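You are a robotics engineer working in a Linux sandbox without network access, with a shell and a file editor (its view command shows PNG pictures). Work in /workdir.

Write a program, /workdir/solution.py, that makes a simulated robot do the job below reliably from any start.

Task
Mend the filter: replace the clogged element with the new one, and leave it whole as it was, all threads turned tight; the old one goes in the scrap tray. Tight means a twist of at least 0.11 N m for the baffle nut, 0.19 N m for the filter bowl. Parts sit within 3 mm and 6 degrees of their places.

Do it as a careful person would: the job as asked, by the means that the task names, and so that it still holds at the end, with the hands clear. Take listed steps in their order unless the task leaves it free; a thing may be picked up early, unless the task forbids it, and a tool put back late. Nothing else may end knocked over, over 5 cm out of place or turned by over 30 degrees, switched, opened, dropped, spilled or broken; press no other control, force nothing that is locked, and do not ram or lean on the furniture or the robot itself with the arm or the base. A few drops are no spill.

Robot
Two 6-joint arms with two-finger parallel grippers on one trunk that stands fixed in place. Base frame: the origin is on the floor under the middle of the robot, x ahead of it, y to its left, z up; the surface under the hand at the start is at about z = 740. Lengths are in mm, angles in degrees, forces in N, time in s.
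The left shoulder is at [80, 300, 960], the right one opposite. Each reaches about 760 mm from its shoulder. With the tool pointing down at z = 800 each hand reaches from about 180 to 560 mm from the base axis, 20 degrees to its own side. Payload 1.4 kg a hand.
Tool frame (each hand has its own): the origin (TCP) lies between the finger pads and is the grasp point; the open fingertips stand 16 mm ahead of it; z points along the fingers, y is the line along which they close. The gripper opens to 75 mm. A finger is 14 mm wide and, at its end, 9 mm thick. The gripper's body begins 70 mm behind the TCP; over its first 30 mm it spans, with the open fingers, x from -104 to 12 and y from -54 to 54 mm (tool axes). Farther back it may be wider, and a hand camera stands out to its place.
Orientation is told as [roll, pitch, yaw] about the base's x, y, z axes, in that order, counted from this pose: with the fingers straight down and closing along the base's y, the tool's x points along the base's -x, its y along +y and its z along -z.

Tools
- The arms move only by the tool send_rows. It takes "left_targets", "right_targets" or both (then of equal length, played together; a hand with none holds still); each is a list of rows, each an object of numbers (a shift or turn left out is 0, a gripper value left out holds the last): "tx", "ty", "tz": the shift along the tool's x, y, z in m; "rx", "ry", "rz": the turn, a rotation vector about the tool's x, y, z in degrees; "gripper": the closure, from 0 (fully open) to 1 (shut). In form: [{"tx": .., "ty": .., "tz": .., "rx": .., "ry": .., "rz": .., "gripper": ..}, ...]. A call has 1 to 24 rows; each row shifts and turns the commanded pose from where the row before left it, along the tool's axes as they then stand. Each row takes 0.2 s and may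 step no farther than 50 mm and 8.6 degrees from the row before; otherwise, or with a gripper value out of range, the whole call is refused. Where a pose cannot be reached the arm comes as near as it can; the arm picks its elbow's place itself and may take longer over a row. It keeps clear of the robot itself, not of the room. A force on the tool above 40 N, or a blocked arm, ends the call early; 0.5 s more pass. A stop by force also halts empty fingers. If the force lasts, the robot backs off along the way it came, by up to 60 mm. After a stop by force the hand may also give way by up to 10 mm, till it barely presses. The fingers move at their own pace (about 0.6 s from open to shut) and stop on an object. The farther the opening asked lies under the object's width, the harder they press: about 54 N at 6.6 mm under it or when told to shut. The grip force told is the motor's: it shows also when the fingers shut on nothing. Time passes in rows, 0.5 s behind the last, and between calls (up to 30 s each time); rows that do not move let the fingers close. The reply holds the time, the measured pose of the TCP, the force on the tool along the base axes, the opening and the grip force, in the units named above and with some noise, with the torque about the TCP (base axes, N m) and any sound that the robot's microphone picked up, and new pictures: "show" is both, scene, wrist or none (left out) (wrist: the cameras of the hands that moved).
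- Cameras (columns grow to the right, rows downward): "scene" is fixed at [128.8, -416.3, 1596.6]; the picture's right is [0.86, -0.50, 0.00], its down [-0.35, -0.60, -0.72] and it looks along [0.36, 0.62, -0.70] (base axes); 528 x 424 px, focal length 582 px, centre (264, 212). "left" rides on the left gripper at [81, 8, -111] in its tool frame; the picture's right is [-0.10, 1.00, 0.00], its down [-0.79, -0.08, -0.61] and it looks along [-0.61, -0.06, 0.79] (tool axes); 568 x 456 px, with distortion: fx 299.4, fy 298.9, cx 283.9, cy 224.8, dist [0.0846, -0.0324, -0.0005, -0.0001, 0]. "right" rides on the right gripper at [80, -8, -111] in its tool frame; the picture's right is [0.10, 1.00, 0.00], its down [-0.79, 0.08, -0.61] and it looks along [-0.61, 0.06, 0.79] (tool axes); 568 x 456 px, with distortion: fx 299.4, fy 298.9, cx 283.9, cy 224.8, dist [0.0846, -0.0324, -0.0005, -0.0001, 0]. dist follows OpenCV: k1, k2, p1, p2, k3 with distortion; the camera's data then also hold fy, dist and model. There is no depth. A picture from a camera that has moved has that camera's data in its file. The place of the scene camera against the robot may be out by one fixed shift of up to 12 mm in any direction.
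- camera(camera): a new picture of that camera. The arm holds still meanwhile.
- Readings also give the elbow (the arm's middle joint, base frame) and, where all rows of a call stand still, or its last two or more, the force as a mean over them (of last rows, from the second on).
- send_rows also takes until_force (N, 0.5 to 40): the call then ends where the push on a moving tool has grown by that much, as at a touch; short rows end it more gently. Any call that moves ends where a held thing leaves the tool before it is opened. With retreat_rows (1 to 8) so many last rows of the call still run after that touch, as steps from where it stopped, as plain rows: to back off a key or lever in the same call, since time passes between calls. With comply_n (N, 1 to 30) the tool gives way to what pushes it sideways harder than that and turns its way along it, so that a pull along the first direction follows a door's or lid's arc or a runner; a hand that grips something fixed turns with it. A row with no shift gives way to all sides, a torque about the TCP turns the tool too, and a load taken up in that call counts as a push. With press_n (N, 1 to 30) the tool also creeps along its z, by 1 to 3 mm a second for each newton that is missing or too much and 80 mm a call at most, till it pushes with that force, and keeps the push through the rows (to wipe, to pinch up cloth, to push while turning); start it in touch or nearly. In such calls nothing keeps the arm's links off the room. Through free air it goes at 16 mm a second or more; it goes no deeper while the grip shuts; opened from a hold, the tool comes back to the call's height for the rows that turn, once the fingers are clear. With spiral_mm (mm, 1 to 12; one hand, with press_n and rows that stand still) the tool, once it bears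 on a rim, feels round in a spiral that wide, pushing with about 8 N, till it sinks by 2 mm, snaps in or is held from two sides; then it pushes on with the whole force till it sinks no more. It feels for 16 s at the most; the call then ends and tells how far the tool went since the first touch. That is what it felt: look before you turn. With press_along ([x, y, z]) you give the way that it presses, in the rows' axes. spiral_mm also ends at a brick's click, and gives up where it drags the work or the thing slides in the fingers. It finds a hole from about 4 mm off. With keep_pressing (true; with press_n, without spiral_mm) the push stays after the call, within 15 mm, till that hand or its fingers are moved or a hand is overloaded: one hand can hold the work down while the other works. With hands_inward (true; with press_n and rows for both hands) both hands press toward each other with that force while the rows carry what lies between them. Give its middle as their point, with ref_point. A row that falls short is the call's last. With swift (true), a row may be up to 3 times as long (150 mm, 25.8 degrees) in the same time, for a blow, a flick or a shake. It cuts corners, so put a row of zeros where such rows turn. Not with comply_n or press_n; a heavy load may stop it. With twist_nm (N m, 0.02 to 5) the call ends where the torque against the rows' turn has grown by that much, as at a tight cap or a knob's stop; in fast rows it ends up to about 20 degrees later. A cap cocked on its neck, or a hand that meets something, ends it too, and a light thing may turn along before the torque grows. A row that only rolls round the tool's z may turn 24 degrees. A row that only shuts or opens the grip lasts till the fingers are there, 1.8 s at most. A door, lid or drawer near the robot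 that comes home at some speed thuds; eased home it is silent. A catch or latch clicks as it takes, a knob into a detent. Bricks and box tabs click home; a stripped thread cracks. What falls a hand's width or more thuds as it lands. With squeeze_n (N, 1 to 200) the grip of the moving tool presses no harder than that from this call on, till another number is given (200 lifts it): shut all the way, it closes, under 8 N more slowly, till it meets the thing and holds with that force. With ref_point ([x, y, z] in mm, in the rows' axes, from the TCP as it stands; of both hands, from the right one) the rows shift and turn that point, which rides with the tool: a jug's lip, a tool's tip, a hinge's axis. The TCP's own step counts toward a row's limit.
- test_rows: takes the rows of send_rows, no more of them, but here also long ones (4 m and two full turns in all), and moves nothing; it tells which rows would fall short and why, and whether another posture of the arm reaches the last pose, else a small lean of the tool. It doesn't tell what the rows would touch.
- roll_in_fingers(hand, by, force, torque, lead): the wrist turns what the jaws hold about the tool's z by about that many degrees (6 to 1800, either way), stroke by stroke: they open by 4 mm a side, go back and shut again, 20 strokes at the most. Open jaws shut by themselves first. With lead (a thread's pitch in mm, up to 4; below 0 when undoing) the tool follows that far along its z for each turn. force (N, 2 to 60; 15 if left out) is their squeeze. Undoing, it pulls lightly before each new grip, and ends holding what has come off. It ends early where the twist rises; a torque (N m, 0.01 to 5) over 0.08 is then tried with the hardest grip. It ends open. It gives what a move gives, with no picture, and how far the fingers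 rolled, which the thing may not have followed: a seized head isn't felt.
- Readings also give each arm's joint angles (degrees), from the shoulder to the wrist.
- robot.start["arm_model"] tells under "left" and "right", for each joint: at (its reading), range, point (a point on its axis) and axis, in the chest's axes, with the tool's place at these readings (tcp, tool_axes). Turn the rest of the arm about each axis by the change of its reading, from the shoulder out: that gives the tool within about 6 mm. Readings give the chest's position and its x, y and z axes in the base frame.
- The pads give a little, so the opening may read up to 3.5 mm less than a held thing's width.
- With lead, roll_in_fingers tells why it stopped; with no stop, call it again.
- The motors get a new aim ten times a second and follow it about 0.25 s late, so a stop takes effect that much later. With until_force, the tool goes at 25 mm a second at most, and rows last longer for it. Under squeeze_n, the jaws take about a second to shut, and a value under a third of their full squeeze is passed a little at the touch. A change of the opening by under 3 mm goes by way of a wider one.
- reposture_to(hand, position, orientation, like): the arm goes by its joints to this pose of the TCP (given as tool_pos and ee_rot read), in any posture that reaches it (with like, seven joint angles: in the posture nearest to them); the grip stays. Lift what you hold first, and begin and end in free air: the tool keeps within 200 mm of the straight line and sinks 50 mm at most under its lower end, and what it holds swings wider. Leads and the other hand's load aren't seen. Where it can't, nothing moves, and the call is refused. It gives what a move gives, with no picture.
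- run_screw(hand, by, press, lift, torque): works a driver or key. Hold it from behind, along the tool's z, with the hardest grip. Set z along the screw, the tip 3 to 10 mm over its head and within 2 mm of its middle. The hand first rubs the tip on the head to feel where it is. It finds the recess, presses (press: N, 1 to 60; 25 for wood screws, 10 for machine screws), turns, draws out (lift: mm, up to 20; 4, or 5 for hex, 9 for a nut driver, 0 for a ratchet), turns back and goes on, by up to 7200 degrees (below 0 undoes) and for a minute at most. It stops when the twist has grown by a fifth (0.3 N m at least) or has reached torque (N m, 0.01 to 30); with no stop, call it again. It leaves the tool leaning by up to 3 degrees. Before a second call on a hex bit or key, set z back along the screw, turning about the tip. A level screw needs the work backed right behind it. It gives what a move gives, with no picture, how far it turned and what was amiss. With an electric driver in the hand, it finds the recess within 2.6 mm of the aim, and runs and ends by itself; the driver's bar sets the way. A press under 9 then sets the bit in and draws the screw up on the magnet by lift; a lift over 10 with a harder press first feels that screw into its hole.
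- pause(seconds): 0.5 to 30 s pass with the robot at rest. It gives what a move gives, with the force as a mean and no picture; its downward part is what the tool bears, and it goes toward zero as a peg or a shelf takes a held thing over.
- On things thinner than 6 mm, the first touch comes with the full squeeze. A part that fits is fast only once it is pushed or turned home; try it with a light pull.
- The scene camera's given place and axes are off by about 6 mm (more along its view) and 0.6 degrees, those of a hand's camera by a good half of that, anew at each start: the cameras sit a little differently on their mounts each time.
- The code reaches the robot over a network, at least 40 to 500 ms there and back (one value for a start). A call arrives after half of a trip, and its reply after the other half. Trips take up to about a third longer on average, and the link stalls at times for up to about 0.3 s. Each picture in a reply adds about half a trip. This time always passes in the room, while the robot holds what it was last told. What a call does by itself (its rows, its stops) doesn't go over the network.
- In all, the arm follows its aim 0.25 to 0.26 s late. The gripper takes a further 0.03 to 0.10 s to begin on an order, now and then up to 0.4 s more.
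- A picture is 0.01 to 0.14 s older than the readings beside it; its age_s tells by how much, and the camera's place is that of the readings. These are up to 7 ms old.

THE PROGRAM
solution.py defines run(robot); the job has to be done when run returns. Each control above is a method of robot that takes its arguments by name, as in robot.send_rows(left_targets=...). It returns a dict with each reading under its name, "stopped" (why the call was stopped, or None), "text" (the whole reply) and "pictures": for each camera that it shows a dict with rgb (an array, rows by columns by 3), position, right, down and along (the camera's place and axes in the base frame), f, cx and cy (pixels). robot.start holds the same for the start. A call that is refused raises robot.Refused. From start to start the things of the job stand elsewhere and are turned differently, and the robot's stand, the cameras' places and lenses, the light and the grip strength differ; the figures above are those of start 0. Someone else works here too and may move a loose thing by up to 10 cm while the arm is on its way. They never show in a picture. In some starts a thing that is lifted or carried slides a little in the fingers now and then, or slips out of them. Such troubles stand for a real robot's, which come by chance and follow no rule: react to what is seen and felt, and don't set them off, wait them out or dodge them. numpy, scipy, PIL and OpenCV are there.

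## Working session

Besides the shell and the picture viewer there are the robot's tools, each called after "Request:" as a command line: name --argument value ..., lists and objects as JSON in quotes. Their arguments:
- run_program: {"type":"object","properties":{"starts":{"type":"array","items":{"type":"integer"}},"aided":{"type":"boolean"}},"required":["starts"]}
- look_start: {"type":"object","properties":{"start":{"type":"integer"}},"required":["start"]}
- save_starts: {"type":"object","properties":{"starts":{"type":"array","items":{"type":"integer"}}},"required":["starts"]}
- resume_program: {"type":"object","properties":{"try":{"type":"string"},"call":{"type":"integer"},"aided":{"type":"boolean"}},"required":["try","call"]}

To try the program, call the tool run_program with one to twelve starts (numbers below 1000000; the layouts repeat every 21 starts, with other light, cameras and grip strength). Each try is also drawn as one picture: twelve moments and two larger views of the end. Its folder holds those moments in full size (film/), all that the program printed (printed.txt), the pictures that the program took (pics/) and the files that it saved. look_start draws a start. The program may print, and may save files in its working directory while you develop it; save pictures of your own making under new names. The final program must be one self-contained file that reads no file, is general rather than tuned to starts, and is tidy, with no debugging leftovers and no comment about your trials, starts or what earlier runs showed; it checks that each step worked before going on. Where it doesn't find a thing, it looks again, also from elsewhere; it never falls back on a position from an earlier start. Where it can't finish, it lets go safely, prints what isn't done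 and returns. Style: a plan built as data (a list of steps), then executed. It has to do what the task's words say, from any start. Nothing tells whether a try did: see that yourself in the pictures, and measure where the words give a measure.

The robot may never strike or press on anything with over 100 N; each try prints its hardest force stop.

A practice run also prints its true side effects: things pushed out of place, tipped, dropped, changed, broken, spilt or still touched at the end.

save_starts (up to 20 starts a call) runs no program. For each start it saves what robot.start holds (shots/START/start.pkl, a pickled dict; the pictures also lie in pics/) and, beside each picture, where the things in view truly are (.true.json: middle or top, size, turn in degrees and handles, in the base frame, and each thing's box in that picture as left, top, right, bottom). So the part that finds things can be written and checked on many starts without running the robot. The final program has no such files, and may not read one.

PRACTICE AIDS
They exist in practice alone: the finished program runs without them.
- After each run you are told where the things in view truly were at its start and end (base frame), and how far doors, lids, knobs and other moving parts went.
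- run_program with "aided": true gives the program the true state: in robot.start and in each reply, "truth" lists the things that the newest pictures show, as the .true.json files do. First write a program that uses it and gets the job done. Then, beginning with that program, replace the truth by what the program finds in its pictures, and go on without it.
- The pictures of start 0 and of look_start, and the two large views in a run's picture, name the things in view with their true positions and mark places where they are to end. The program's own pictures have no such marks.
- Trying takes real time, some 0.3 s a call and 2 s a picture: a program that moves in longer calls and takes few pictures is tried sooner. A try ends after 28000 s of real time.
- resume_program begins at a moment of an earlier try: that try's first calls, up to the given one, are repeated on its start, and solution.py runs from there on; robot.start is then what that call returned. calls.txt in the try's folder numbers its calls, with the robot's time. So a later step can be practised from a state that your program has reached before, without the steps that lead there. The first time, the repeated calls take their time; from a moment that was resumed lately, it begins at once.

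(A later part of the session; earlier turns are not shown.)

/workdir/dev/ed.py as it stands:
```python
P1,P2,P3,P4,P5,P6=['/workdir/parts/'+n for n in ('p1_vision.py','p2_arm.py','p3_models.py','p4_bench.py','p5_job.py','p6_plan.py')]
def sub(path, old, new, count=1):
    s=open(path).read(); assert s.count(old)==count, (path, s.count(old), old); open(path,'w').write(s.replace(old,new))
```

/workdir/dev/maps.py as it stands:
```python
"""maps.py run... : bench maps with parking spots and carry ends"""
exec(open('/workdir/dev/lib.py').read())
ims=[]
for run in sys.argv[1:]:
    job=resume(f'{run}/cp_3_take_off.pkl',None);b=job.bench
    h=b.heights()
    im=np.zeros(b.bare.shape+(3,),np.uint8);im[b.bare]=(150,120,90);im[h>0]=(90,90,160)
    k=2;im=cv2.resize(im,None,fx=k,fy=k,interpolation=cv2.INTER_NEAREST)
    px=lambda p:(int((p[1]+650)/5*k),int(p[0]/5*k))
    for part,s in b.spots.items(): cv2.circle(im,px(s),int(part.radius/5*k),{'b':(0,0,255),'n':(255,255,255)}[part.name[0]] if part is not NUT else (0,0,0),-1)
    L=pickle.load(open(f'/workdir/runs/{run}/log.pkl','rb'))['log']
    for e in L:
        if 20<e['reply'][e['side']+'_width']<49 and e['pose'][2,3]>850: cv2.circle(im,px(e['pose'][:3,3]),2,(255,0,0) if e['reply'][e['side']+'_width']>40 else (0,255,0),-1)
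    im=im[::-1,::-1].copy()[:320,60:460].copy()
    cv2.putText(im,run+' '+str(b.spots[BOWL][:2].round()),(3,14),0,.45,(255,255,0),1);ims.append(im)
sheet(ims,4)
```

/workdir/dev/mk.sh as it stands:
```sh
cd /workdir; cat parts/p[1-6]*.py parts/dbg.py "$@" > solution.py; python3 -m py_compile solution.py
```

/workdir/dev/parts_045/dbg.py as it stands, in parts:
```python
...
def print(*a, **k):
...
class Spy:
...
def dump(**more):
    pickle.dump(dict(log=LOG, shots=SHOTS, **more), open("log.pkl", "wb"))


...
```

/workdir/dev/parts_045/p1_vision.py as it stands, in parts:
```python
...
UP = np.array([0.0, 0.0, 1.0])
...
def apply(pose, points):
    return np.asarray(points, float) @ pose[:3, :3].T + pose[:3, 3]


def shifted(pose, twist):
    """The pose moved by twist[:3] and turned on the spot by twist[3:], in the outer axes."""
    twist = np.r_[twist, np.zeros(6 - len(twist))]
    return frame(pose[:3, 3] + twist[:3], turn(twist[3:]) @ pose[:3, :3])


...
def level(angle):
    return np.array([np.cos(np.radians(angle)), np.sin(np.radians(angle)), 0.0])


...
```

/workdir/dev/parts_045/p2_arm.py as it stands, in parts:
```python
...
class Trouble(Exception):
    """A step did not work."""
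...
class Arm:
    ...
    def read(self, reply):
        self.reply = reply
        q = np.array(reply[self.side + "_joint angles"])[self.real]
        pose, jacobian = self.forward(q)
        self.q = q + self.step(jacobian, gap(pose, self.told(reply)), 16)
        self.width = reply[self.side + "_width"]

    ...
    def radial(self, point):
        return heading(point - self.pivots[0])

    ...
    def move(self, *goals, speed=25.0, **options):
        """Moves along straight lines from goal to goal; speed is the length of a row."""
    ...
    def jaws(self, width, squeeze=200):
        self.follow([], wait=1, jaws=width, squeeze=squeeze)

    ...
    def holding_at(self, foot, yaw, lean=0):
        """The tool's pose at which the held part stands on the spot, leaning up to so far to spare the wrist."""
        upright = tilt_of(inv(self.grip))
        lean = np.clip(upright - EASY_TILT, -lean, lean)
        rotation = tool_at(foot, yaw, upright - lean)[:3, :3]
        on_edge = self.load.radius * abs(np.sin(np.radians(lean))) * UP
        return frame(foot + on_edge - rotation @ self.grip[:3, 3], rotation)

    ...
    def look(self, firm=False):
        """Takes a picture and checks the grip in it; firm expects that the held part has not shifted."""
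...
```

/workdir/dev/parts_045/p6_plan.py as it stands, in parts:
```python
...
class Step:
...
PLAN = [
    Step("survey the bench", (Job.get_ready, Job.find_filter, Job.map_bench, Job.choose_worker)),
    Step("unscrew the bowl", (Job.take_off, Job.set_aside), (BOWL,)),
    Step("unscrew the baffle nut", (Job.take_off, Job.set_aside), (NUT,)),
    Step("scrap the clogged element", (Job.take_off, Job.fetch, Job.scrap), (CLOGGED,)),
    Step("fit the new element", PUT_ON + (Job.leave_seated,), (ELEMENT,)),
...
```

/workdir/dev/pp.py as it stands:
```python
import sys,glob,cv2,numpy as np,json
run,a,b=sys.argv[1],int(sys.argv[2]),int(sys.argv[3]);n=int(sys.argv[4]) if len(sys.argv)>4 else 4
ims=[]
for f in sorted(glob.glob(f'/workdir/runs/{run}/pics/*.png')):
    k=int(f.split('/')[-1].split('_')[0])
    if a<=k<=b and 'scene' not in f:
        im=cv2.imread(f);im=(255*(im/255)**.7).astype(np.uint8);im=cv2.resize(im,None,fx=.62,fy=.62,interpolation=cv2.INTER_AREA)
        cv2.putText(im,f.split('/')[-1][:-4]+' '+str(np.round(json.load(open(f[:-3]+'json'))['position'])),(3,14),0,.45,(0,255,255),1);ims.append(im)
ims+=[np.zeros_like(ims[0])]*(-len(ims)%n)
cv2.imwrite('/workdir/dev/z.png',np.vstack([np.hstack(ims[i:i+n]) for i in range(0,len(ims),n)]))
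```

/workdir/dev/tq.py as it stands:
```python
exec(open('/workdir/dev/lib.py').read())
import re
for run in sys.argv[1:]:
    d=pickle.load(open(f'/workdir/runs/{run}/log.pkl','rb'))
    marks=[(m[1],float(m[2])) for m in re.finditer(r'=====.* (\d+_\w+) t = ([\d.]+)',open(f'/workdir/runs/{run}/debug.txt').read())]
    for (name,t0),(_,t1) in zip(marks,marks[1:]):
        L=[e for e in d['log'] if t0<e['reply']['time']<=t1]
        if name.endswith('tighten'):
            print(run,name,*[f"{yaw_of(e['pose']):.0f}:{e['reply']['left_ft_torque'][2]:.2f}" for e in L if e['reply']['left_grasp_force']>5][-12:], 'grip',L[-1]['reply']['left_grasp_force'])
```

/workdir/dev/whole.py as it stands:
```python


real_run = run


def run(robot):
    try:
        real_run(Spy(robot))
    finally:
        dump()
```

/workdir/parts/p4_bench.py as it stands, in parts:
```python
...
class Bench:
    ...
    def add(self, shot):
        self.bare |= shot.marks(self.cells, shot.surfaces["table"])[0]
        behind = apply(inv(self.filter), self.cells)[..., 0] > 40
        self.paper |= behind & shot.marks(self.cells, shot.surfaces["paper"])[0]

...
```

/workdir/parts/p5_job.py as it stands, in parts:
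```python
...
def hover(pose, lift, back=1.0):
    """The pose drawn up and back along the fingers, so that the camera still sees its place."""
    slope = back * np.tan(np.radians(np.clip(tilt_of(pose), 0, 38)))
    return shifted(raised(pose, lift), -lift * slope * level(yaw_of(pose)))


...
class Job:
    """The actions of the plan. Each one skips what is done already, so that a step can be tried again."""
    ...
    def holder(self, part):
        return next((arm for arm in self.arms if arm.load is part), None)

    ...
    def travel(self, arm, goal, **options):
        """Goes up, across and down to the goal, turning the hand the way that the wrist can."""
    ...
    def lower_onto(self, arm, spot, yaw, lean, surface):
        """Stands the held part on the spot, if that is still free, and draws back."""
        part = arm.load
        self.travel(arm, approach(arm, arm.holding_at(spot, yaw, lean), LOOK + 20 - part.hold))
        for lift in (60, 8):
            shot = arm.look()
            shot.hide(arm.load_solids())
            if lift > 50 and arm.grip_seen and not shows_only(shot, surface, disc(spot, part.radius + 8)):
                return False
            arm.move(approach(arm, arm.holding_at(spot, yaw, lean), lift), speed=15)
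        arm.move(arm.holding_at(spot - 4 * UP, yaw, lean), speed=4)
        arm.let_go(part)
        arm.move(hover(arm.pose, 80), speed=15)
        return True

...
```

```bash
cd /workdir; for r in runs/04[12]_* runs/03[45]_*; do [ -f $r/debug.txt ] && echo $r $(grep -A14 "5_leave_seated" $r/debug.txt | grep TRUTH | tail -1 | grep -o "baffle nut [^|]*"); done; python3 dev/tq.py $(cd runs; ls -d 042_*) | grep 5_tighten; python3 dev/pp.py 045_start150 0 1 >/dev/null; ls runs/045_start150/pics | grep png | tr '\n' ' '
```

```text
runs/041_start117 baffle nut [437.0, -55.0, 842.0] y-158.0 t0 [836.0, 849.0]
runs/041_start122 baffle nut [498.0, 70.0, 842.0] y-120.0 t0 [836.0, 849.0]
runs/041_start123 baffle nut [437.0, -55.0, 842.0] y-117.0 t0 [836.0, 849.0]
runs/041_start125 baffle nut [498.0, 20.0, 842.0] y-119.0 t0 [836.0, 849.0]
runs/041_start29 baffle nut [437.0, -55.0, 842.0] y175.0 t0 [836.0, 849.0]
runs/041_start34 baffle nut [498.0, 20.0, 842.0] y-119.0 t0 [836.0, 849.0]
runs/041_start46 baffle nut [498.0, 120.0, 842.0] y-121.0 t0 [836.0, 849.0]
runs/041_start53 baffle nut [437.0, -55.0, 842.0] y-160.0 t0 [836.0, 849.0]
runs/042_start129 baffle nut [437.0, -55.0, 842.0] y138.0 t0 [836.0, 849.0]
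runs/042_start130 baffle nut [498.0, 120.0, 842.0] y-125.0 t0 [836.0, 849.0]
runs/042_start131 baffle nut [498.0, 20.0, 842.0] y-116.0 t0 [836.0, 849.0]
runs/042_start132 baffle nut [437.0, -55.0, 842.0] y-122.0 t0 [836.0, 849.0]
runs/042_start133 baffle nut [498.0, 70.0, 842.0] y-122.0 t0 [836.0, 849.0]
runs/042_start134 baffle nut [437.0, -55.0, 842.0] y-148.0 t0 [836.0, 849.0]
runs/042_start135 baffle nut [437.0, -55.0, 842.0] y-155.0 t0 [836.0, 849.0]
runs/042_start136 baffle nut [437.0, -55.0, 842.0] y-158.0 t0 [836.0, 849.0]
runs/042_start137 baffle nut [437.0, -55.0, 842.0] y-160.0 t0 [836.0, 849.0]
runs/042_start138 baffle nut [437.0, -55.0, 842.0] y-158.0 t0 [836.0, 849.0]
runs/042_start139 baffle nut [498.0, 20.0, 842.0] y-110.0 t0 [836.0, 849.0]
runs/042_start140 baffle nut [498.0, 20.0, 842.0] y-127.0 t0 [836.0, 849.0]
runs/034_start24 baffle nut [437.0, -55.0, 842.0] y-156.0 t0 [836.0, 849.0]
runs/034_start29 baffle nut [437.0, -55.0, 842.0] y157.0 t0 [836.0, 849.0]
runs/034_start36 baffle nut [437.0, -55.0, 842.0] y-169.0 t0 [836.0, 849.0]
runs/034_start37 baffle nut [437.0, -55.0, 842.0] y-170.0 t0 [836.0, 849.0]
runs/034_start38 baffle nut [498.0, 70.0, 842.0] y-134.0 t0 [836.0, 849.0]
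runs/034_start39 baffle nut [437.0, -55.0, 842.0] y-155.0 t0 [836.0, 849.0]
runs/034_start40 baffle nut [437.0, -55.0, 842.0] y-131.0 t0 [836.0, 849.0]
runs/034_start41 baffle nut [498.0, 20.0, 842.0] y-124.0 t0 [836.0, 849.0]
runs/034_start42 baffle nut [498.0, 120.0, 842.0] y-135.0 t0 [836.0, 849.0]
runs/034_start45 baffle nut [437.0, -55.0, 842.0] y-166.0 t0 [836.0, 849.0]
runs/034_start46 baffle nut [498.0, 120.0, 842.0] y-155.0 t0 [836.0, 849.0]
runs/034_start53 baffle nut [437.0, -55.0, 842.0] y-164.0 t0 [836.0, 849.0]
runs/035_start0
runs/035_start1
042_start129 5_tighten -32:0.05 -50:0.02 -68:0.06 -86:0.04 -104:0.00 -108:0.02 22:-0.02 4:0.07 -13:0.20 -17:0.28 -20:0.30 -24:0.32 grip 23.0
042_start130 5_tighten 7:0.05 -11:0.04 -29:0.02 -47:0.02 -65:0.07 -83:0.04 -87:0.12 43:-0.01 26:0.18 18:0.26 15:0.30 11:0.34 grip 22.9
042_start131 5_tighten -20:0.01 -38:0.05 -56:-0.03 -74:0.05 -92:0.06 -96:0.07 34:-0.01 17:0.17 8:0.18 1:0.22 -2:0.30 -6:0.38 grip 21.9
042_start132 5_tighten -34:0.06 -52:0.04 -70:0.02 -88:0.02 -106:0.04 -110:0.07 20:0.03 3:0.20 -1:0.15 -9:0.17 -16:0.30 -20:0.36 grip 21.6
042_start133 5_tighten 3:0.04 -16:0.03 -34:0.02 -51:0.04 -70:0.06 -88:0.06 -91:0.07 38:0.00 21:0.20 18:0.21 14:0.29 10:0.38 grip 25.3
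042_start134 5_tighten -15:0.05 -33:0.05 -51:0.02 -69:0.06 -87:0.05 -105:0.05 -109:0.06 20:-0.03 3:0.16 -5:0.20 -9:0.21 -12:0.33 grip 21.8
042_start135 5_tighten -14:0.02 -32:0.04 -50:0.09 -68:0.07 -86:0.01 -104:0.04 -108:0.06 22:-0.02 5:0.18 -4:0.17 -11:0.30 -14:0.31 grip 21.8
042_start136 5_tighten -32:0.03 -50:0.07 -68:0.04 -86:0.01 -104:0.01 -108:0.03 22:-0.05 5:0.19 -4:0.11 -11:0.22 -15:0.26 -19:0.34 grip 20.2
042_start137 5_tighten -68:0.02 -86:0.07 -104:0.08 -108:0.10 22:0.03 5:0.22 1:0.28 -3:0.28 -7:0.23 -12:0.19 -19:0.25 -22:0.33 grip 22.4
042_start138 5_tighten 5:0.09 -14:0.04 -32:0.07 -50:0.05 -67:0.05 -85:0.01 -103:0.03 -107:0.05 22:0.00 6:0.18 -2:0.27 -6:0.31 grip 22.5
042_start139 5_tighten -3:0.05 -21:0.09 -39:0.06 -57:0.06 -75:0.06 -93:0.05 -97:0.07 33:-0.01 16:0.17 7:0.21 3:0.16 -4:0.33 grip 20.3
042_start140 5_tighten 15:0.08 -4:0.04 -22:0.05 -40:0.05 -58:0.06 -75:0.05 -94:0.03 -97:0.01 32:0.03 15:0.17 8:0.22 4:0.31 grip 23.6
000_left.png 000_right.png 000_scene.png 005_left.png 010_right.png 012_left.png 015_left.png 018_left.png 020_left.png 023_left.png 027_left.png 029_left.png 032_left.png 035_left.png 056_left.png 080_left.png 087_left.png 089_left.png 093_left.png 095_left.png 101_left.png 105_left.png 107_left.png 109_left.png 113_left.png 127_left.png 142_left.png 157_left.png 182_left.png 188_left.png 190_left.png 194_left.png 196_left.png 201_left.png 204_left.png 206_left.png 208_left.png 214_left.png 216_left.png 219_left.png 221_left.png 227_left.png 229_left.png 233_left.png 235_left.png 238_left.png 244_left.png 247_left.png 250_left.png 252_left.png 254_left.png 256_left.png 258_left.png 260_left.png 262_left.png 265_left.png 267_left.png 271_left.png 274_left.png 276_left.png 281_left.png 284_left.png 287_left.png 289_left.png 291_left.png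 293_left.png 295_left.png 298_left.png 300_left.png 307_left.png 319_left.png 333_left.png 346_left.png 356_left.png 369_left.png 379_left.png 381_left.png 385_left.png 387_left.png 389_left.png 393_left.png 397_left.png 400_left.png 402_left.png 404_left.png 406_left.png 408_left.png 410_left.png 412_left.png 414_left.png 415_left.png 417_left.png 424_left.png 436_left.png 447_left.png 466_left.png 
```

```bash
cd /workdir; sh dev/mk.sh dev/whole.py
```

```text
(no output)
```

Request:
run_program --starts '[151,153,154,155,156,157,158,159,160,161,112,117]' --aided true

```text
start 151: the program ran to its end; ended at 1153 s after 419 calls; force stops 0; side effects: none; picture: runs/046_start151/film.png
truly, at the start (base frame, mm): element middle [571.0, 8.0, 756.0], turned 30.0 degrees; baffle nut middle [498.0, 120.0, 842.0], turned -90.0 degrees; filter bowl middle [498.0, 120.0, 844.0], turned -90.0 degrees; clogged element middle [498.0, 120.0, 820.0], turned -90.0 degrees; scrap tray top [528.0, 320.0, 744.0], turned -90.0 degrees; scrap tray middle [528.0, 320.0, 757.0], turned -90.0 degrees; feed cylinder middle [498.0, -533.0, 754.0], turned -90.0 degrees; light sensor middle [652.0, -555.0, 761.0], turned -90.0 degrees; pusher middle [588.0, -597.0, 752.0], turned -90.0 degrees
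truly, at the end (base frame, mm): element middle [498.0, 120.0, 820.0], turned 45.0 degrees; baffle nut middle [498.0, 120.0, 842.0], turned -135.0 degrees; filter bowl middle [498.0, 120.0, 844.0], turned -66.0 degrees; clogged element middle [526.0, 318.0, 760.0], turned -116.0 degrees; scrap tray top [528.0, 320.0, 744.0], turned -90.0 degrees; scrap tray middle [528.0, 320.0, 757.0], turned -90.0 degrees; feed cylinder middle [498.0, -533.0, 754.0], turned -90.0 degrees
The filter is mended.

start 153: the program ran to its end; ended at 1149 s after 415 calls; force stops 0; side effects: none; picture: runs/046_start153/film.png
truly, at the start (base frame, mm): element middle [401.0, -158.0, 756.0], turned 10.0 degrees; baffle nut middle [437.0, -55.0, 842.0], turned -135.0 degrees; filter bowl middle [437.0, -55.0, 844.0], turned -135.0 degrees; clogged element middle [437.0, -55.0, 820.0], turned -135.0 degrees; scrap tray top [600.0, 65.0, 744.0], turned -135.0 degrees; leaflet middle [566.0, -350.0, 873.0], turned -134.0 degrees; scrap tray middle [600.0, 65.0, 757.0], turned -135.0 degrees
truly, at the end (base frame, mm): element middle [436.0, -55.0, 820.0], turned -20.0 degrees; baffle nut middle [437.0, -55.0, 842.0], turned -161.0 degrees; filter bowl middle [437.0, -55.0, 844.0], turned -111.0 degrees; clogged element middle [604.0, 61.0, 760.0], turned -160.0 degrees; scrap tray top [600.0, 65.0, 744.0], turned -135.0 degrees; leaflet middle [566.0, -350.0, 873.0], turned -134.0 degrees
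The filter is mended.

start 154: the program ran to its end; ended at 1097 s after 433 calls; force stops 0; side effects: none; picture: runs/046_start154/film.png
truly, at the start (base frame, mm): element middle [448.0, -176.0, 756.0], turned -10.0 degrees; baffle nut middle [498.0, 70.0, 842.0], turned -90.0 degrees; filter bowl middle [498.0, 70.0, 844.0], turned -90.0 degrees; clogged element middle [498.0, 70.0, 820.0], turned -90.0 degrees; scrap tray top [528.0, 270.0, 744.0], turned -90.0 degrees; scrap tray middle [528.0, 270.0, 757.0], turned -90.0 degrees; feed cylinder middle [498.0, -583.0, 754.0], turned -90.0 degrees; light sensor middle [652.0, -540.0, 761.0], turned -90.0 degrees; light sensor middle [652.0, -605.0, 761.0], turned -90.0 degrees; pusher middle [588.0, -647.0, 752.0], turned -90.0 degrees
truly, at the end (base frame, mm): element middle [498.0, 71.0, 820.0], turned -12.0 degrees; baffle nut middle [498.0, 70.0, 842.0], turned -117.0 degrees; filter bowl middle [498.0, 70.0, 844.0], turned -62.0 degrees; clogged element middle [530.0, 275.0, 760.0], turned -96.0 degrees; scrap tray top [528.0, 270.0, 744.0], turned -90.0 degrees; scrap tray middle [528.0, 270.0, 757.0], turned -90.0 degrees; feed cylinder middle [498.0, -583.0, 754.0], turned -90.0 degrees
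Trouble at 'screw the bowl on': the bowl has been moved.
The filter is mended.

start 155: the program ran to its end; ended at 1018 s after 403 calls; force stops 0; side effects: none; picture: runs/046_start155/film.png
truly, at the start (base frame, mm): element middle [356.0, 65.0, 756.0], turned 172.0 degrees; baffle nut middle [437.0, -55.0, 842.0], turned -135.0 degrees; filter bowl middle [437.0, -55.0, 844.0], turned -135.0 degrees; scrap tray top [600.0, 65.0, 744.0], turned -135.0 degrees; scrap tray middle [600.0, 65.0, 757.0], turned -135.0 degrees; leaflet middle [728.0, -203.0, 873.0], turned -123.0 degrees
truly, at the end (base frame, mm): element middle [437.0, -56.0, 820.0], turned 166.0 degrees; baffle nut middle [437.0, -55.0, 842.0], turned 175.0 degrees; filter bowl middle [437.0, -55.0, 844.0], turned -111.0 degrees; clogged element middle [602.0, 57.0, 760.0], turned -84.0 degrees; scrap tray top [599.0, 66.0, 744.0], turned -135.0 degrees
The filter is mended.

start 156: the program ran to its end; ended at 1239 s after 448 calls; force stops 0; side effects: none; picture: runs/046_start156/film.png
truly, at the start (base frame, mm): element middle [369.0, -175.0, 756.0], turned -159.0 degrees; baffle nut middle [437.0, -55.0, 842.0], turned -135.0 degrees; filter bowl middle [437.0, -55.0, 844.0], turned -135.0 degrees; clogged element middle [437.0, -55.0, 820.0], turned -135.0 degrees; scrap tray top [600.0, 65.0, 744.0], turned -135.0 degrees; leaflet middle [714.0, -178.0, 873.0], turned -129.0 degrees; scrap tray middle [600.0, 65.0, 757.0], turned -135.0 degrees; light sensor middle [115.0, -595.0, 761.0], turned -135.0 degrees
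truly, at the end (base frame, mm): element middle [437.0, -56.0, 820.0], turned -146.0 degrees; baffle nut middle [437.0, -55.0, 842.0], turned -161.0 degrees; filter bowl middle [437.0, -55.0, 844.0], turned -95.0 degrees; clogged element middle [603.0, 71.0, 760.0], turned -144.0 degrees; scrap tray top [600.0, 65.0, 744.0], turned -135.0 degrees; light sensor middle [115.0, -595.0, 761.0], turned -135.0 degrees; light sensor middle [69.0, -641.0, 761.0], turned -135.0 degrees
Trouble at 'screw the bowl on': the bowl has been moved.
The filter is mended.

start 157: the program ran to its end; ended at 1118 s after 443 calls; force stops 0; side effects: none; picture: runs/046_start157/film.png
truly, at the start (base frame, mm): element middle [509.0, -205.0, 756.0], turned 103.0 degrees; baffle nut middle [437.0, -55.0, 842.0], turned -135.0 degrees; filter bowl middle [437.0, -55.0, 844.0], turned -135.0 degrees; clogged element middle [437.0, -55.0, 820.0], turned -135.0 degrees; scrap tray top [600.0, 65.0, 744.0], turned -135.0 degrees; leaflet middle [646.0, -319.0, 873.0], turned -129.0 degrees; scrap tray middle [600.0, 65.0, 757.0], turned -135.0 degrees
truly, at the end (base frame, mm): element middle [437.0, -56.0, 820.0], turned 109.0 degrees; baffle nut middle [437.0, -55.0, 842.0], turned -160.0 degrees; filter bowl middle [437.0, -55.0, 844.0], turned -108.0 degrees; clogged element middle [599.0, 70.0, 760.0], turned -158.0 degrees; scrap tray top [600.0, 65.0, 744.0], turned -135.0 degrees
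Trouble at 'fit the new element': the right arm stopped: stopped in row 11 (right hand): the held thing left the tool; the commanded pose is now the measured one.
The filter is mended.

start 158: the program ran to its end; ended at 1013 s after 404 calls; force stops 0; side effects: none; picture: runs/046_start158/film.png
truly, at the start (base frame, mm): element middle [319.0, -92.0, 756.0], turned -153.0 degrees; baffle nut middle [437.0, -55.0, 842.0], turned -135.0 degrees; filter bowl middle [437.0, -55.0, 844.0], turned -135.0 degrees; clogged element middle [437.0, -55.0, 820.0], turned -135.0 degrees; scrap tray top [600.0, 65.0, 744.0], turned -135.0 degrees; leaflet middle [639.0, -252.0, 873.0], turned -155.0 degrees; scrap tray middle [600.0, 65.0, 757.0], turned -135.0 degrees; light sensor middle [115.0, -595.0, 761.0], turned -135.0 degrees; feed cylinder middle [-24.0, -517.0, 754.0], turned -135.0 degrees; light sensor middle [69.0, -641.0, 761.0], turned -135.0 degrees
truly, at the end (base frame, mm): element middle [437.0, -56.0, 820.0], turned -79.0 degrees; baffle nut middle [437.0, -55.0, 842.0], turned -161.0 degrees; filter bowl middle [437.0, -55.0, 844.0], turned -112.0 degrees; clogged element middle [598.0, 62.0, 760.0], turned -84.0 degrees; scrap tray top [598.0, 66.0, 744.0], turned -135.0 degrees; light sensor middle [115.0, -595.0, 761.0], turned -135.0 degrees; feed cylinder middle [-24.0, -517.0, 754.0], turned -135.0 degrees; light sensor middle [69.0, -641.0, 761.0], turned -135.0 degrees; pusher middle [-6.0, -626.0, 752.0], turned -135.0 degrees
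The filter is mended.

start 159: the program ran to its end; ended at 1053 s after 415 calls; force stops 0; side effects: none; picture: runs/046_start159/film.png
truly, at the start (base frame, mm): element middle [337.0, -112.0, 756.0], turned -57.0 degrees; baffle nut middle [437.0, -55.0, 842.0], turned -135.0 degrees; filter bowl middle [437.0, -55.0, 844.0], turned -135.0 degrees; clogged element middle [437.0, -55.0, 820.0], turned -135.0 degrees; scrap tray top [600.0, 65.0, 744.0], turned -135.0 degrees; leaflet middle [574.0, -286.0, 873.0], turned -120.0 degrees; scrap tray middle [600.0, 65.0, 757.0], turned -135.0 degrees
truly, at the end (base frame, mm): element middle [437.0, -56.0, 820.0], turned -98.0 degrees; baffle nut middle [437.0, -55.0, 842.0], turned -152.0 degrees; filter bowl middle [437.0, -55.0, 844.0], turned -107.0 degrees; clogged element middle [605.0, 67.0, 760.0], turned -156.0 degrees; scrap tray top [600.0, 65.0, 744.0], turned -135.0 degrees; leaflet middle [574.0, -286.0, 873.0], turned -120.0 degrees
The filter is mended.

start 160: the program ran to its end; ended at 1184 s after 479 calls; force stops 0; side effects: none; picture: runs/046_start160/film.png
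truly, at the start (base frame, mm): element middle [451.0, -237.0, 756.0], turned 166.0 degrees; baffle nut middle [498.0, 20.0, 842.0], turned -90.0 degrees; filter bowl middle [498.0, 20.0, 844.0], turned -90.0 degrees; scrap tray top [528.0, 220.0, 744.0], turned -90.0 degrees; scrap tray middle [528.0, 220.0, 757.0], turned -90.0 degrees; feed cylinder middle [498.0, -633.0, 754.0], turned -90.0 degrees; light sensor middle [652.0, -590.0, 761.0], turned -90.0 degrees; light sensor middle [652.0, -655.0, 761.0], turned -90.0 degrees
truly, at the end (base frame, mm): element middle [497.0, 20.0, 820.0], turned 179.0 degrees; baffle nut middle [498.0, 20.0, 842.0], turned -121.0 degrees; filter bowl middle [498.0, 20.0, 844.0], turned -56.0 degrees; clogged element middle [530.0, 225.0, 760.0], turned -98.0 degrees; scrap tray top [528.0, 220.0, 744.0], turned -90.0 degrees; scrap tray middle [528.0, 220.0, 757.0], turned -90.0 degrees
Trouble at 'unscrew the baffle nut': the left arm stopped: stopped in row 6 (left hand): the held thing left the tool; the commanded pose is now the measured one.
Trouble at 'screw the baffle nut on': the baffle nut has been moved.
Trouble at 'screw the baffle nut on': the left arm stopped: stopped in row 8 (left hand): the held thing left the tool; the commanded pose is now the measured one.
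The filter is mended.

start 161: the program ran to its end; ended at 1113 s after 413 calls; force stops 0; side effects: none; picture: runs/046_start161/film.png
truly, at the start (base frame, mm): element middle [535.0, -184.0, 756.0], turned 24.0 degrees; baffle nut middle [498.0, 20.0, 842.0], turned -90.0 degrees; filter bowl middle [498.0, 20.0, 844.0], turned -90.0 degrees; scrap tray top [528.0, 220.0, 744.0], turned -90.0 degrees; scrap tray middle [528.0, 220.0, 757.0], turned -90.0 degrees; light sensor middle [652.0, -590.0, 761.0], turned -90.0 degrees
truly, at the end (base frame, mm): element middle [498.0, 20.0, 820.0], turned 14.0 degrees; baffle nut middle [498.0, 20.0, 842.0], turned -121.0 degrees; filter bowl middle [498.0, 20.0, 844.0], turned -61.0 degrees; clogged element middle [530.0, 222.0, 760.0], turned -98.0 degrees; scrap tray top [528.0, 220.0, 744.0], turned -90.0 degrees; scrap tray middle [528.0, 220.0, 757.0], turned -90.0 degrees
Trouble at 'fit the new element': the new element has been moved.
The filter is mended.

start 112: the program ran to its end; ended at 1095 s after 421 calls; force stops 0; side effects: none; picture: runs/046_start112/film.png
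truly, at the start (base frame, mm): element middle [448.0, -176.0, 756.0], turned -10.0 degrees; baffle nut middle [498.0, 70.0, 842.0], turned -90.0 degrees; filter bowl middle [498.0, 70.0, 844.0], turned -90.0 degrees; clogged element middle [498.0, 70.0, 820.0], turned -90.0 degrees; scrap tray top [528.0, 270.0, 744.0], turned -90.0 degrees; scrap tray middle [528.0, 270.0, 757.0], turned -90.0 degrees; feed cylinder middle [498.0, -583.0, 754.0], turned -90.0 degrees; light sensor middle [652.0, -605.0, 761.0], turned -90.0 degrees; pusher middle [588.0, -647.0, 752.0], turned -90.0 degrees
truly, at the end (base frame, mm): element middle [497.0, 69.0, 820.0], turned 2.0 degrees; baffle nut middle [498.0, 70.0, 842.0], turned -147.0 degrees; filter bowl middle [498.0, 70.0, 844.0], turned -71.0 degrees; clogged element middle [525.0, 277.0, 760.0], turned -96.0 degrees; scrap tray top [528.0, 270.0, 744.0], turned -90.0 degrees; scrap tray middle [528.0, 270.0, 757.0], turned -90.0 degrees; feed cylinder middle [498.0, -583.0, 754.0], turned -90.0 degrees
Trouble at 'screw the baffle nut on': the left arm stopped: stopped in row 12 (left hand): the held thing left the tool; the commanded pose is now the measured one.
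The filter is mended.

start 117: the program ran to its end; ended at 1330 s after 458 calls; force stops 0; side effects: none; picture: runs/046_start117/film.png
truly, at the start (base frame, mm): element middle [337.0, -112.0, 756.0], turned -57.0 degrees; baffle nut middle [437.0, -55.0, 842.0], turned -135.0 degrees; filter bowl middle [437.0, -55.0, 844.0], turned -135.0 degrees; clogged element middle [437.0, -55.0, 820.0], turned -135.0 degrees; scrap tray top [600.0, 65.0, 744.0], turned -135.0 degrees; leaflet middle [574.0, -286.0, 873.0], turned -120.0 degrees; scrap tray middle [600.0, 65.0, 757.0], turned -135.0 degrees
truly, at the end (base frame, mm): element middle [437.0, -55.0, 820.0], turned -1.0 degrees; baffle nut middle [437.0, -55.0, 842.0], turned -141.0 degrees; filter bowl middle [437.0, -55.0, 844.0], turned -112.0 degrees; clogged element middle [606.0, 68.0, 760.0], turned -145.0 degrees; scrap tray top [600.0, 65.0, 744.0], turned -135.0 degrees; leaflet middle [574.0, -286.0, 873.0], turned -120.0 degrees
Trouble at 'scrap the clogged element': a pose is out of the left arm's reach.
Trouble at 'screw the baffle nut on': the baffle nut has been moved.
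The filter is mended.
```

```bash
cd /workdir; for s in 117 155 158; do echo "#### $s"; awk '/3_take_off/{f=1} /4_take_off_misfit/{f=0} f' runs/046_start$s/debug.txt | grep -v "fit#\|CHECKP" | cut -c1-230 | tail -n +8 | head -60; done
```

```text
#### 117
  169 t=539.1 l p=[438.61 -53.07 829.63] lead=[ 0.04 -1.53 -0.02  0.55 -0.59  0.01] F=[0.7, -0.9, -0.7] T=[-0.03, -0.06, 0.04] w=54.3 g=0.1  
  170 t=542.8 l p=[438.88 -52.64 829.13] lead=[-0.07 -0.1   0.1  -0.1  -0.4   0.01] F=[0.1, 0.5, 0.1] T=[0.03, -0.01, 0.01] w=24.2 g=14.2  
  171 t=544.9 l p=[439.38 -50.98 846.89] lead=[ 0.41 -1.88 -0.84  0.75  0.65  0.67] F=[0.8, -0.3, -0.4] T=[-0.02, 0.0, -0.02] w=24.2 g=13.4  
    lifted [-1.32  3.29 81.65] seen True
  TRUTH clogged element [437.0, -54.0, 837.0] y-135.0 t1 [821.0, 853.0] |
  173 t=548.8 l p=[437.33 -50.47 888.1 ] lead=[ 0.34 -1.66 -1.1   0.43  0.14  0.03] F=[0.4, 0.0, -0.7] T=[-0.05, -0.02, -0.01] w=24.2 g=14.1  
    lifted [ -2.68   2.93 123.49] seen True
  TRUTH clogged element [435.0, -54.0, 879.0] y-135.0 t1 [862.0, 895.0] |
===== scrap the clogged element 3_fetch t = 548.8 wall 23:14:02 cpu 39 MB 162
===== scrap the clogged element 3_scrap t = 548.8 wall 23:14:02 cpu 39 MB 162
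    every row is in reach
    best_pose left merit -7.5 at [603.29  69.17 768.74] yaw -68 tilt 34
  176 t=555.4 l p=[574.5  143.18 881.02] lead=[ 0.17  1.39  0.62 -0.68 -0.34  0.21] F=[-0.2, 0.4, 0.7] T=[0.0, 0.06, -0.03] w=24.2 g=13.5  
  178 t=559.0 l p=[590.13 102.69 828.83] lead=[ 0.33  1.89 -2.22  1.4   0.61  0.69] F=[-4.3, 1.4, -0.2] T=[-0.02, -0.04, -0.01] w=24.2 g=14.1  
Trouble at 'scrap the clogged element': a pose is out of the left arm's reach.
  181 t=563.3 l p=[591.13 103.02 831.86] lead=[ 0.08  0.1   0.22 -0.26  0.09  0.11] F=[-0.9, -0.8, 0.7] T=[0.01, 0.0, -0.03] w=24.2 g=13.9  
===== scrap the clogged element 3_take_off t = 563.3 wall 23:14:25 cpu 40 MB 162
===== scrap the clogged element 3_fetch t = 563.3 wall 23:14:25 cpu 40 MB 162
===== scrap the clogged element 3_scrap t = 563.3 wall 23:14:25 cpu 40 MB 162
    every row is in reach
    best_pose left merit -11.5 at [602.48  68.62 769.54] yaw -53 tilt 30
  184 t=568.8 l p=[560.56 124.74 880.74] lead=[ 0.39  1.76 -0.36 -0.29  0.48  0.65] F=[0.0, -0.3, 0.8] T=[-0.01, 0.03, -0.02] w=24.2 g=13.9  
  186 t=572.2 l p=[580.17 100.38 827.75] lead=[ 0.41  1.28 -1.19 -0.83  0.33  0.46] F=[-3.6, 0.9, 0.5] T=[0.01, 0.0, -0.03] w=24.2 g=13.8  
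  188 t=575.7 l p=[598.49  74.18 777.42] lead=[ 0.25  1.48 -1.26  0.53  0.39  0.65] F=[-4.0, 1.6, 0.8] T=[0.03, -0.05, -0.02] w=24.2 g=13.7  
  189 t=578.0 l p=[605.8   70.43 767.55] lead=[ 0.47  1.28 -0.63 -0.32 -0.02  0.45] F=[-3.8, 1.6, 1.7] T=[0.01, 0.02, -0.02] w=24.2 g=13.7  
  190 t=579.8 l p=[606.42  71.6  767.68] lead=[ 0.12  0.05 -0.08  0.07  0.    0.1 ] F=[0.1, 0.6, 0.0] T=[-0.01, 0.01, -0.01] w=53.5 g=0.1  
  191 t=582.6 l p=[577.04 108.57 844.17] lead=[-0.36 -1.79  1.13  0.58 -0.59 -0.58] F=[3.5, -2.1, -0.7] T=[0.01, 0.0, 0.03] w=53.5 g=0.0  
#### 155
  164 t=446.6 l p=[426.31 -65.73 828.81] lead=[ 0.04 -1.6  -0.01  0.31 -0.95 -0.02] F=[0.5, -0.1, -1.2] T=[0.01, 0.01, 0.02] w=53.8 g=0.1  
  165 t=447.6 l p=[426.08 -66.87 829.37] lead=[-0.02 -1.7  -0.02 -1.38 -0.85  0.03] F=[0.8, -0.5, -1.1] T=[0.03, -0.02, 0.0] w=53.8 g=0.1  
  166 t=448.6 l p=[429.21 -69.59 832.43] lead=[ 0.   -1.62  0.01 -0.68  0.79  0.  ] F=[1.6, 0.0, -1.2] T=[0.0, 0.03, -0.03] w=53.8 g=0.0  
  167 t=451.8 l p=[430.06 -68.53 831.55] lead=[ 0.09 -0.11  0.01  0.01 -0.18  0.09] F=[-0.2, 0.0, -0.4] T=[-0.03, -0.01, 0.04] w=24.3 g=12.0  
  168 t=453.4 l p=[429.93 -67.48 851.54] lead=[ 0.31 -1.42 -1.23  1.05  0.62  0.81] F=[0.4, 0.0, -1.2] T=[-0.06, 0.01, -0.06] w=24.3 g=11.6  
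    lifted [-0.51  1.86 83.22] seen True
  TRUTH clogged element [437.0, -54.0, 839.0] y-134.0 t0 [823.0, 855.0] |
  170 t=456.4 l p=[430.3  -68.24 892.62] lead=[ 0.12 -1.78 -0.56  0.45  0.1   0.11] F=[0.3, 0.6, -0.5] T=[0.01, -0.01, -0.01] w=24.3 g=11.6  
    lifted [  0.58   0.92 125.89] seen True
  TRUTH clogged element [437.0, -54.0, 882.0] y-134.0 t0 [866.0, 898.0] |
===== scrap the clogged element 3_fetch t = 456.4 wall 23:12:20 cpu 38 MB 165
===== scrap the clogged element 3_scrap t = 456.4 wall 23:12:20 cpu 38 MB 165
    every row is in reach
    best_pose left merit -15.1 at [597.13  47.39 770.94] yaw 5 tilt 31
  173 t=461.0 l p=[522.37  43.6  874.41] lead=[-0.36  0.89 -0.49 -1.43 -0.01 -0.01] F=[-1.8, 1.9, 0.5] T=[0.01, 0.04, 0.0] w=24.3 g=11.9  
  175 t=463.1 l p=[561.31  43.36 830.26] lead=[-0.28  0.99 -0.45 -0.99 -0.51 -0.59] F=[-1.8, 0.9, -0.1] T=[0.03, 0.02, 0.04] w=24.3 g=11.5  
  177 t=465.5 l p=[590.67  48.38 778.12] lead=[-0.16  1.63 -1.71 -0.42 -0.54 -0.41] F=[-4.3, 2.1, 0.5] T=[0.02, 0.01, -0.01] w=24.3 g=11.5  
  178 t=467.3 l p=[595.31  47.31 767.83] lead=[-0.34  1.87 -1.87 -0.3  -0.17 -0.17] F=[-4.5, 2.3, 0.3] T=[0.03, 0.0, 0.0] w=24.3 g=11.9  
  179 t=468.7 l p=[594.51  46.43 767.59] lead=[-0.12 -0.09  0.17 -0.23 -0.01 -0.03] F=[2.0, -1.2, -0.1] T=[0.01, 0.0, -0.02] w=53.6 g=0.1  
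  180 t=471.1 l p=[547.22  43.03 844.6 ] lead=[ 0.24 -1.4   0.46  1.11  0.62  0.56] F=[2.2, -0.9, 0.4] T=[0.02, 0.02, -0.03] w=53.6 g=0.1  
#### 158
  169 t=448.5 l p=[435.42 -54.96 832.09] lead=[ 0.05 -0.9   0.06  0.82 -0.1   0.07] F=[1.2, -1.6, -1.1] T=[0.0, -0.01, 0.01] w=54.2 g=0.1  
  170 t=449.5 l p=[431.96 -53.16 827.77] lead=[ 0.04  1.19 -0.06  0.52 -0.67  0.01] F=[-0.9, 1.6, 0.0] T=[-0.02, -0.04, 0.0] w=54.2 g=0.0  
  171 t=450.5 l p=[432.74 -52.8  828.91] lead=[ 0.   -1.08  0.11 -1.31  0.35 -0.  ] F=[0.4, -0.5, -0.4] T=[0.01, 0.07, 0.03] w=54.2 g=0.1  
  172 t=453.7 l p=[433.16 -52.65 828.69] lead=[-0.01 -0.01 -0.06  0.14 -0.16  0.03] F=[1.0, 0.0, 0.8] T=[-0.03, 0.0, -0.02] w=24.1 g=14.1  
  173 t=455.4 l p=[432.96 -50.65 847.51] lead=[ 0.51 -1.68 -0.95  0.63  0.94  0.53] F=[0.0, -0.1, -0.7] T=[-0.04, -0.02, 0.04] w=24.1 g=13.7  
    lifted [-1.08  2.49 81.2 ] seen True
  TRUTH clogged element [436.0, -53.0, 838.0] y-134.0 t1 [821.0, 854.0] |
  175 t=458.3 l p=[433.06 -51.02 888.68] lead=[ 0.41 -1.67 -0.98  0.66  0.71  0.05] F=[-0.4, 0.4, -0.8] T=[-0.01, -0.01, 0.02] w=24.1 g=13.9  
    lifted [ -0.25   2.22 125.12] seen True
  TRUTH clogged element [436.0, -53.0, 881.0] y-134.0 t1 [865.0, 897.0] |
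===== scrap the clogged element 3_fetch t = 458.3 wall 23:12:13 cpu 39 MB 164
===== scrap the clogged element 3_scrap t = 458.3 wall 23:12:13 cpu 39 MB 164
    every row is in reach
    best_pose left merit -10.2 at [592.74  68.67 768.43] yaw 7 tilt 30
  178 t=463.1 l p=[522.83  59.87 878.29] lead=[-0.34  1.14  0.63 -1.15  0.14  0.23] F=[-0.4, -0.1, 0.9] T=[0.04, 0.0, -0.02] w=24.1 g=13.8  
  180 t=465.5 l p=[555.34  64.95 826.77] lead=[-0.31  1.16 -0.85 -1.27 -0.58 -0.3 ] F=[-2.1, 1.9, 0.2] T=[0.02, 0.01, 0.01] w=24.1 g=14.7  
  182 t=467.9 l p=[586.4   68.31 775.81] lead=[-0.24  1.09 -0.48 -1.44 -0.46 -0.39] F=[-3.0, 0.8, -0.4] T=[-0.02, 0.02, 0.02] w=24.1 g=14.0  
  183 t=469.7 l p=[590.84  67.26 765.44] lead=[-0.43  1.19 -0.33 -1.63 -0.04 -0.12] F=[-3.9, 1.6, 0.0] T=[0.02, 0.03, -0.01] w=24.1 g=13.9  
  184 t=471.0 l p=[591.08  66.72 765.99] lead=[-0.04 -0.03  0.18 -0.1  -0.02 -0.01] F=[1.3, -0.3, -1.4] T=[0.01, 0.02, 0.0] w=53.9 g=0.0  
  185 t=473.4 l p=[545.79  62.08 841.77] lead=[ 0.31 -1.9   1.16  0.64  0.71  0.56] F=[2.7, -1.0, -0.3] T=[-0.02, 0.02, -0.04] w=53.9 g=0.1  
```

```bash
cd /workdir; python3 - <<'E'
exec(open('/workdir/dev/ed.py').read())
sub(P5, '''        arm.move(hover(arm.pose, 80), speed=15)
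''', '''        arm.move(shifted(arm.pose, 25 * UP), hover(arm.pose, 80), speed=15)
''')
E
python3 dev/maps.py $(cd runs; ls -d 046_*); for s in 157 160 112; do echo "#### $s"; grep -n "left the tool; the c.*$\|found \|Trouble" runs/046_start$s/debug.txt | cut -c1-120; done
```

```text
#### 157
285:    found new element at [ 520.83 -197.92  738.61] axis [0. 0. 1.]
303:  203 t=532.0 r p=[ 454.26 -142.47  918.1 ] lead=[16.76  0.17  2.23  3.52  9.2  17.36] F=[-1.8, -2.3, -0.5] T=[0.07,
304:Trouble at 'fit the new element': the right arm stopped: stopped in row 11 (right hand): the held thing left the too
319:    found new element at [ 528.78 -198.52  739.16] axis [0. 0. 1.]
337:    found new element at [ 528.99 -199.4   739.61] axis [0. 0. 1.]
424:    found baffle nut at [353.13  18.79 737.65] axis [0. 0. 1.]
580:    found bowl at [442.18 117.73 739.41] axis [0. 0. 1.]
#### 160
227:  153 t=454.0 l p=[378.29  14.9  815.19] lead=[-0.24  0.69  0.77 -0.84  0.06  0.55] F=[-0.5, 0.0, -0.4] T=[0.03, -0.
228:Trouble at 'unscrew the baffle nut': the left arm stopped: stopped in row 6 (left hand): the held thing left the too
239:    found baffle nut at [372.46  24.35 738.47] axis [0. 0. 1.]
295:    found new element at [ 451.62 -237.85  738.63] axis [0. 0. 1.]
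383:    found baffle nut at [372.59  25.49 737.85] axis [0. 0. 1.]
391:Trouble at 'screw the baffle nut on': the baffle nut has been moved.
408:    found baffle nut at [365.27  85.52 738.94] axis [0. 0. 1.]
415:    found bowl at [386.36 160.96 738.91] axis [0. 0. 1.]
431:  254 t=629.3 l p=[375.48 178.29 934.67] lead=[ -9.55   3.96  10.7  -12.09  -0.73  -1.12] F=[-1.6, 0.6, -0.3] T=[0.1
432:Trouble at 'screw the baffle nut on': the left arm stopped: stopped in row 8 (left hand): the held thing left the to
443:    found bowl at [397.85 151.85 738.63] axis [0. 0. 1.]
455:    found baffle nut at [366.18  84.87 737.37] axis [0. 0. 1.]
462:    found bowl at [397.65 151.94 738.71] axis [0. 0. 1.]
494:    found baffle nut at [365.65  85.54 738.28] axis [0. 0. 1.]
644:    found bowl at [387.67 231.37 739.08] axis [0. 0. 1.]
#### 112
292:    found new element at [ 454.9  -175.32  739.18] axis [0. 0. 1.]
369:    found baffle nut at [378.91  58.39 736.39] axis [0. 0. 1.]
387:  233 t=596.8 l p=[448.98  86.97 906.5 ] lead=[-0.4   1.15  0.49 -0.91  0.42  0.6 ] F=[0.5, 0.2, 0.0] T=[0.05, 0.01,
388:Trouble at 'screw the baffle nut on': the left arm stopped: stopped in row 12 (left hand): the held thing left the t
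400:    found baffle nut at [431.73  70.63 736.33] axis [0. 0. 1.]
412:    found baffle nut at [431.98  70.89 736.25] axis [0. 0. 1.]
557:    found bowl at [383.67 199.83 738.71] axis [0. 0. 1.]
```

View /workdir/dev/z.png

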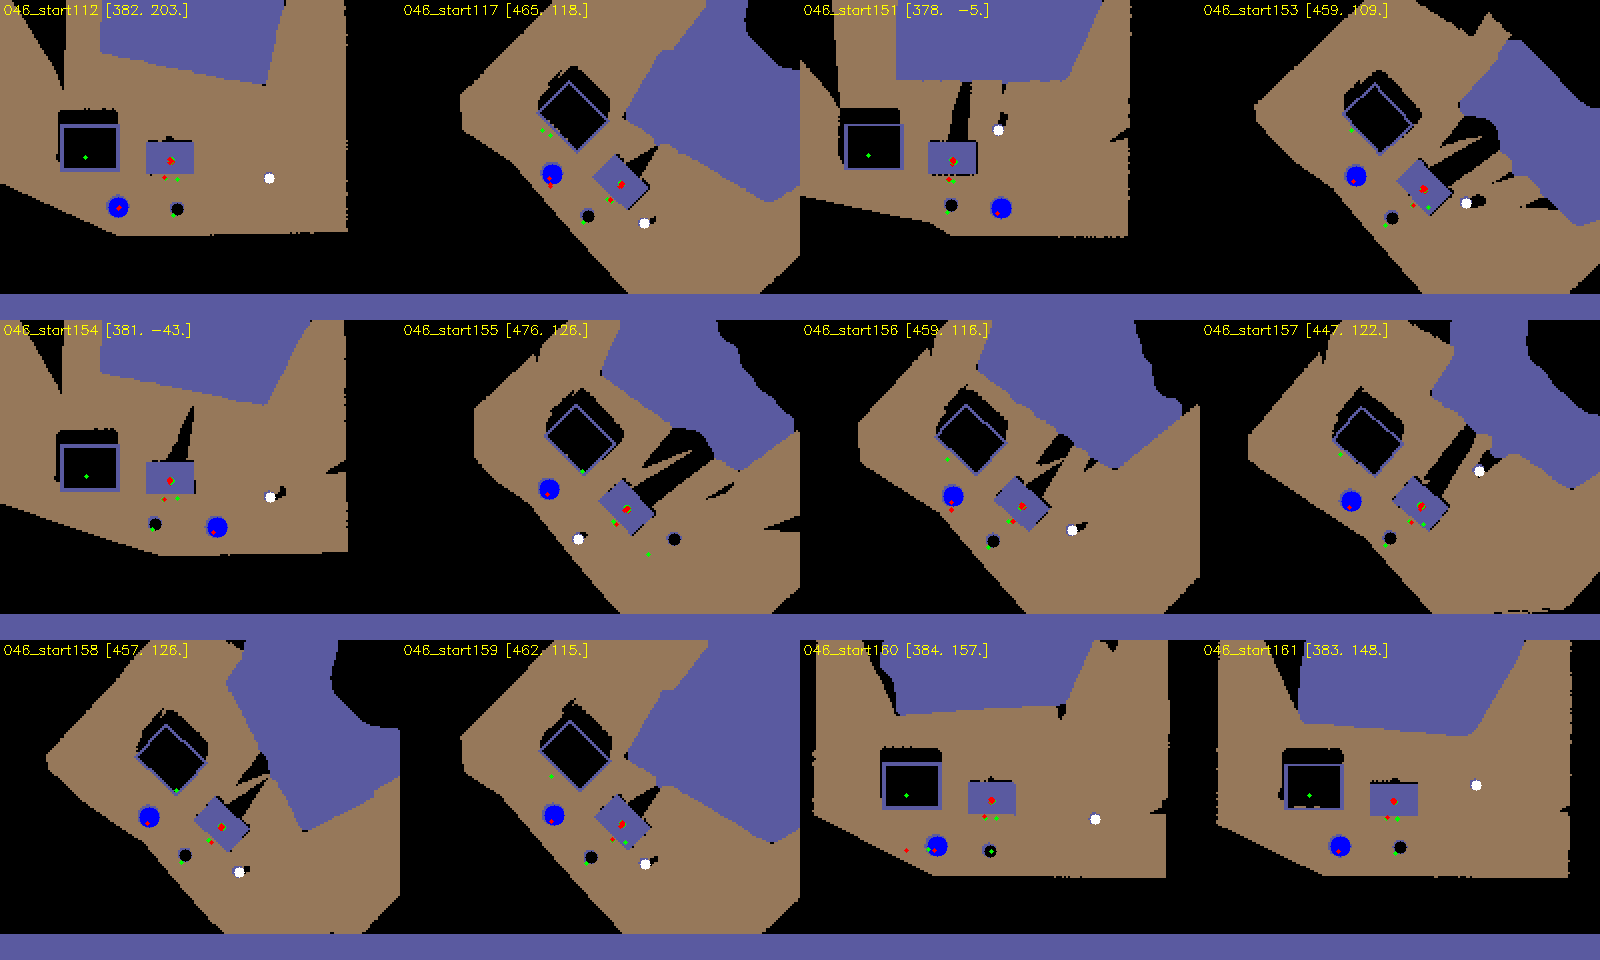

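```bash
cd /workdir; cp -r parts dev/parts_047; cat > dev/near.py <<'E'


RNG = np.random.default_rng()
DROPPED = set()


def dropper(key, chance):
    def drop(job, part):
        if key in DROPPED:
            return
        arm = job.holder(part)
        if arm is None: return
        DROPPED.add(key)
        if RNG.uniform() > chance: return
        r, a = RNG.uniform(5, 65), arm.radial(job.axis) + 180 + RNG.uniform(-70, 70)
        spot = job.axis + r * level(a)
        job.travel(arm, arm.holding_at(spot + 145 * UP, arm.radial(spot)))
        arm.load = None
        arm.jaws(75)
        arm.jaws(0)
        arm.load = part
        arm.look()
        T = [t for t in job.robot.last_truth or [] if "centre" in t and t["name"] == {"bowl": "filter bowl", "new element": "element"}.get(part.name, part.name)]
        where = [(apply(inv(job.bench.filter), t["centre"]).round(), t["tilt"]) for t in T]
        print(f"The drop {key} at {apply(inv(job.bench.filter), spot).round()} lands {where}")
        raise Trouble("dropped on purpose")
    drop.__name__ = "drop"
    return drop


def run(robot):
    for i, step in enumerate(PLAN):
        acts = list(step.actions)
        for before in (Job.set_aside, Job.scrap, Job.put_on):
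            if before in acts:
                acts.insert(acts.index(before), dropper((step.parts[0].name, i), 0.35 if i == 1 else 0.7))
        PLAN[i] = Step(step.name, tuple(acts), step.parts)
    try:
        real_run(Spy(robot))
    finally:
        dump()
E
sh dev/mk.sh dev/near.py
```

```text
(no output)
```

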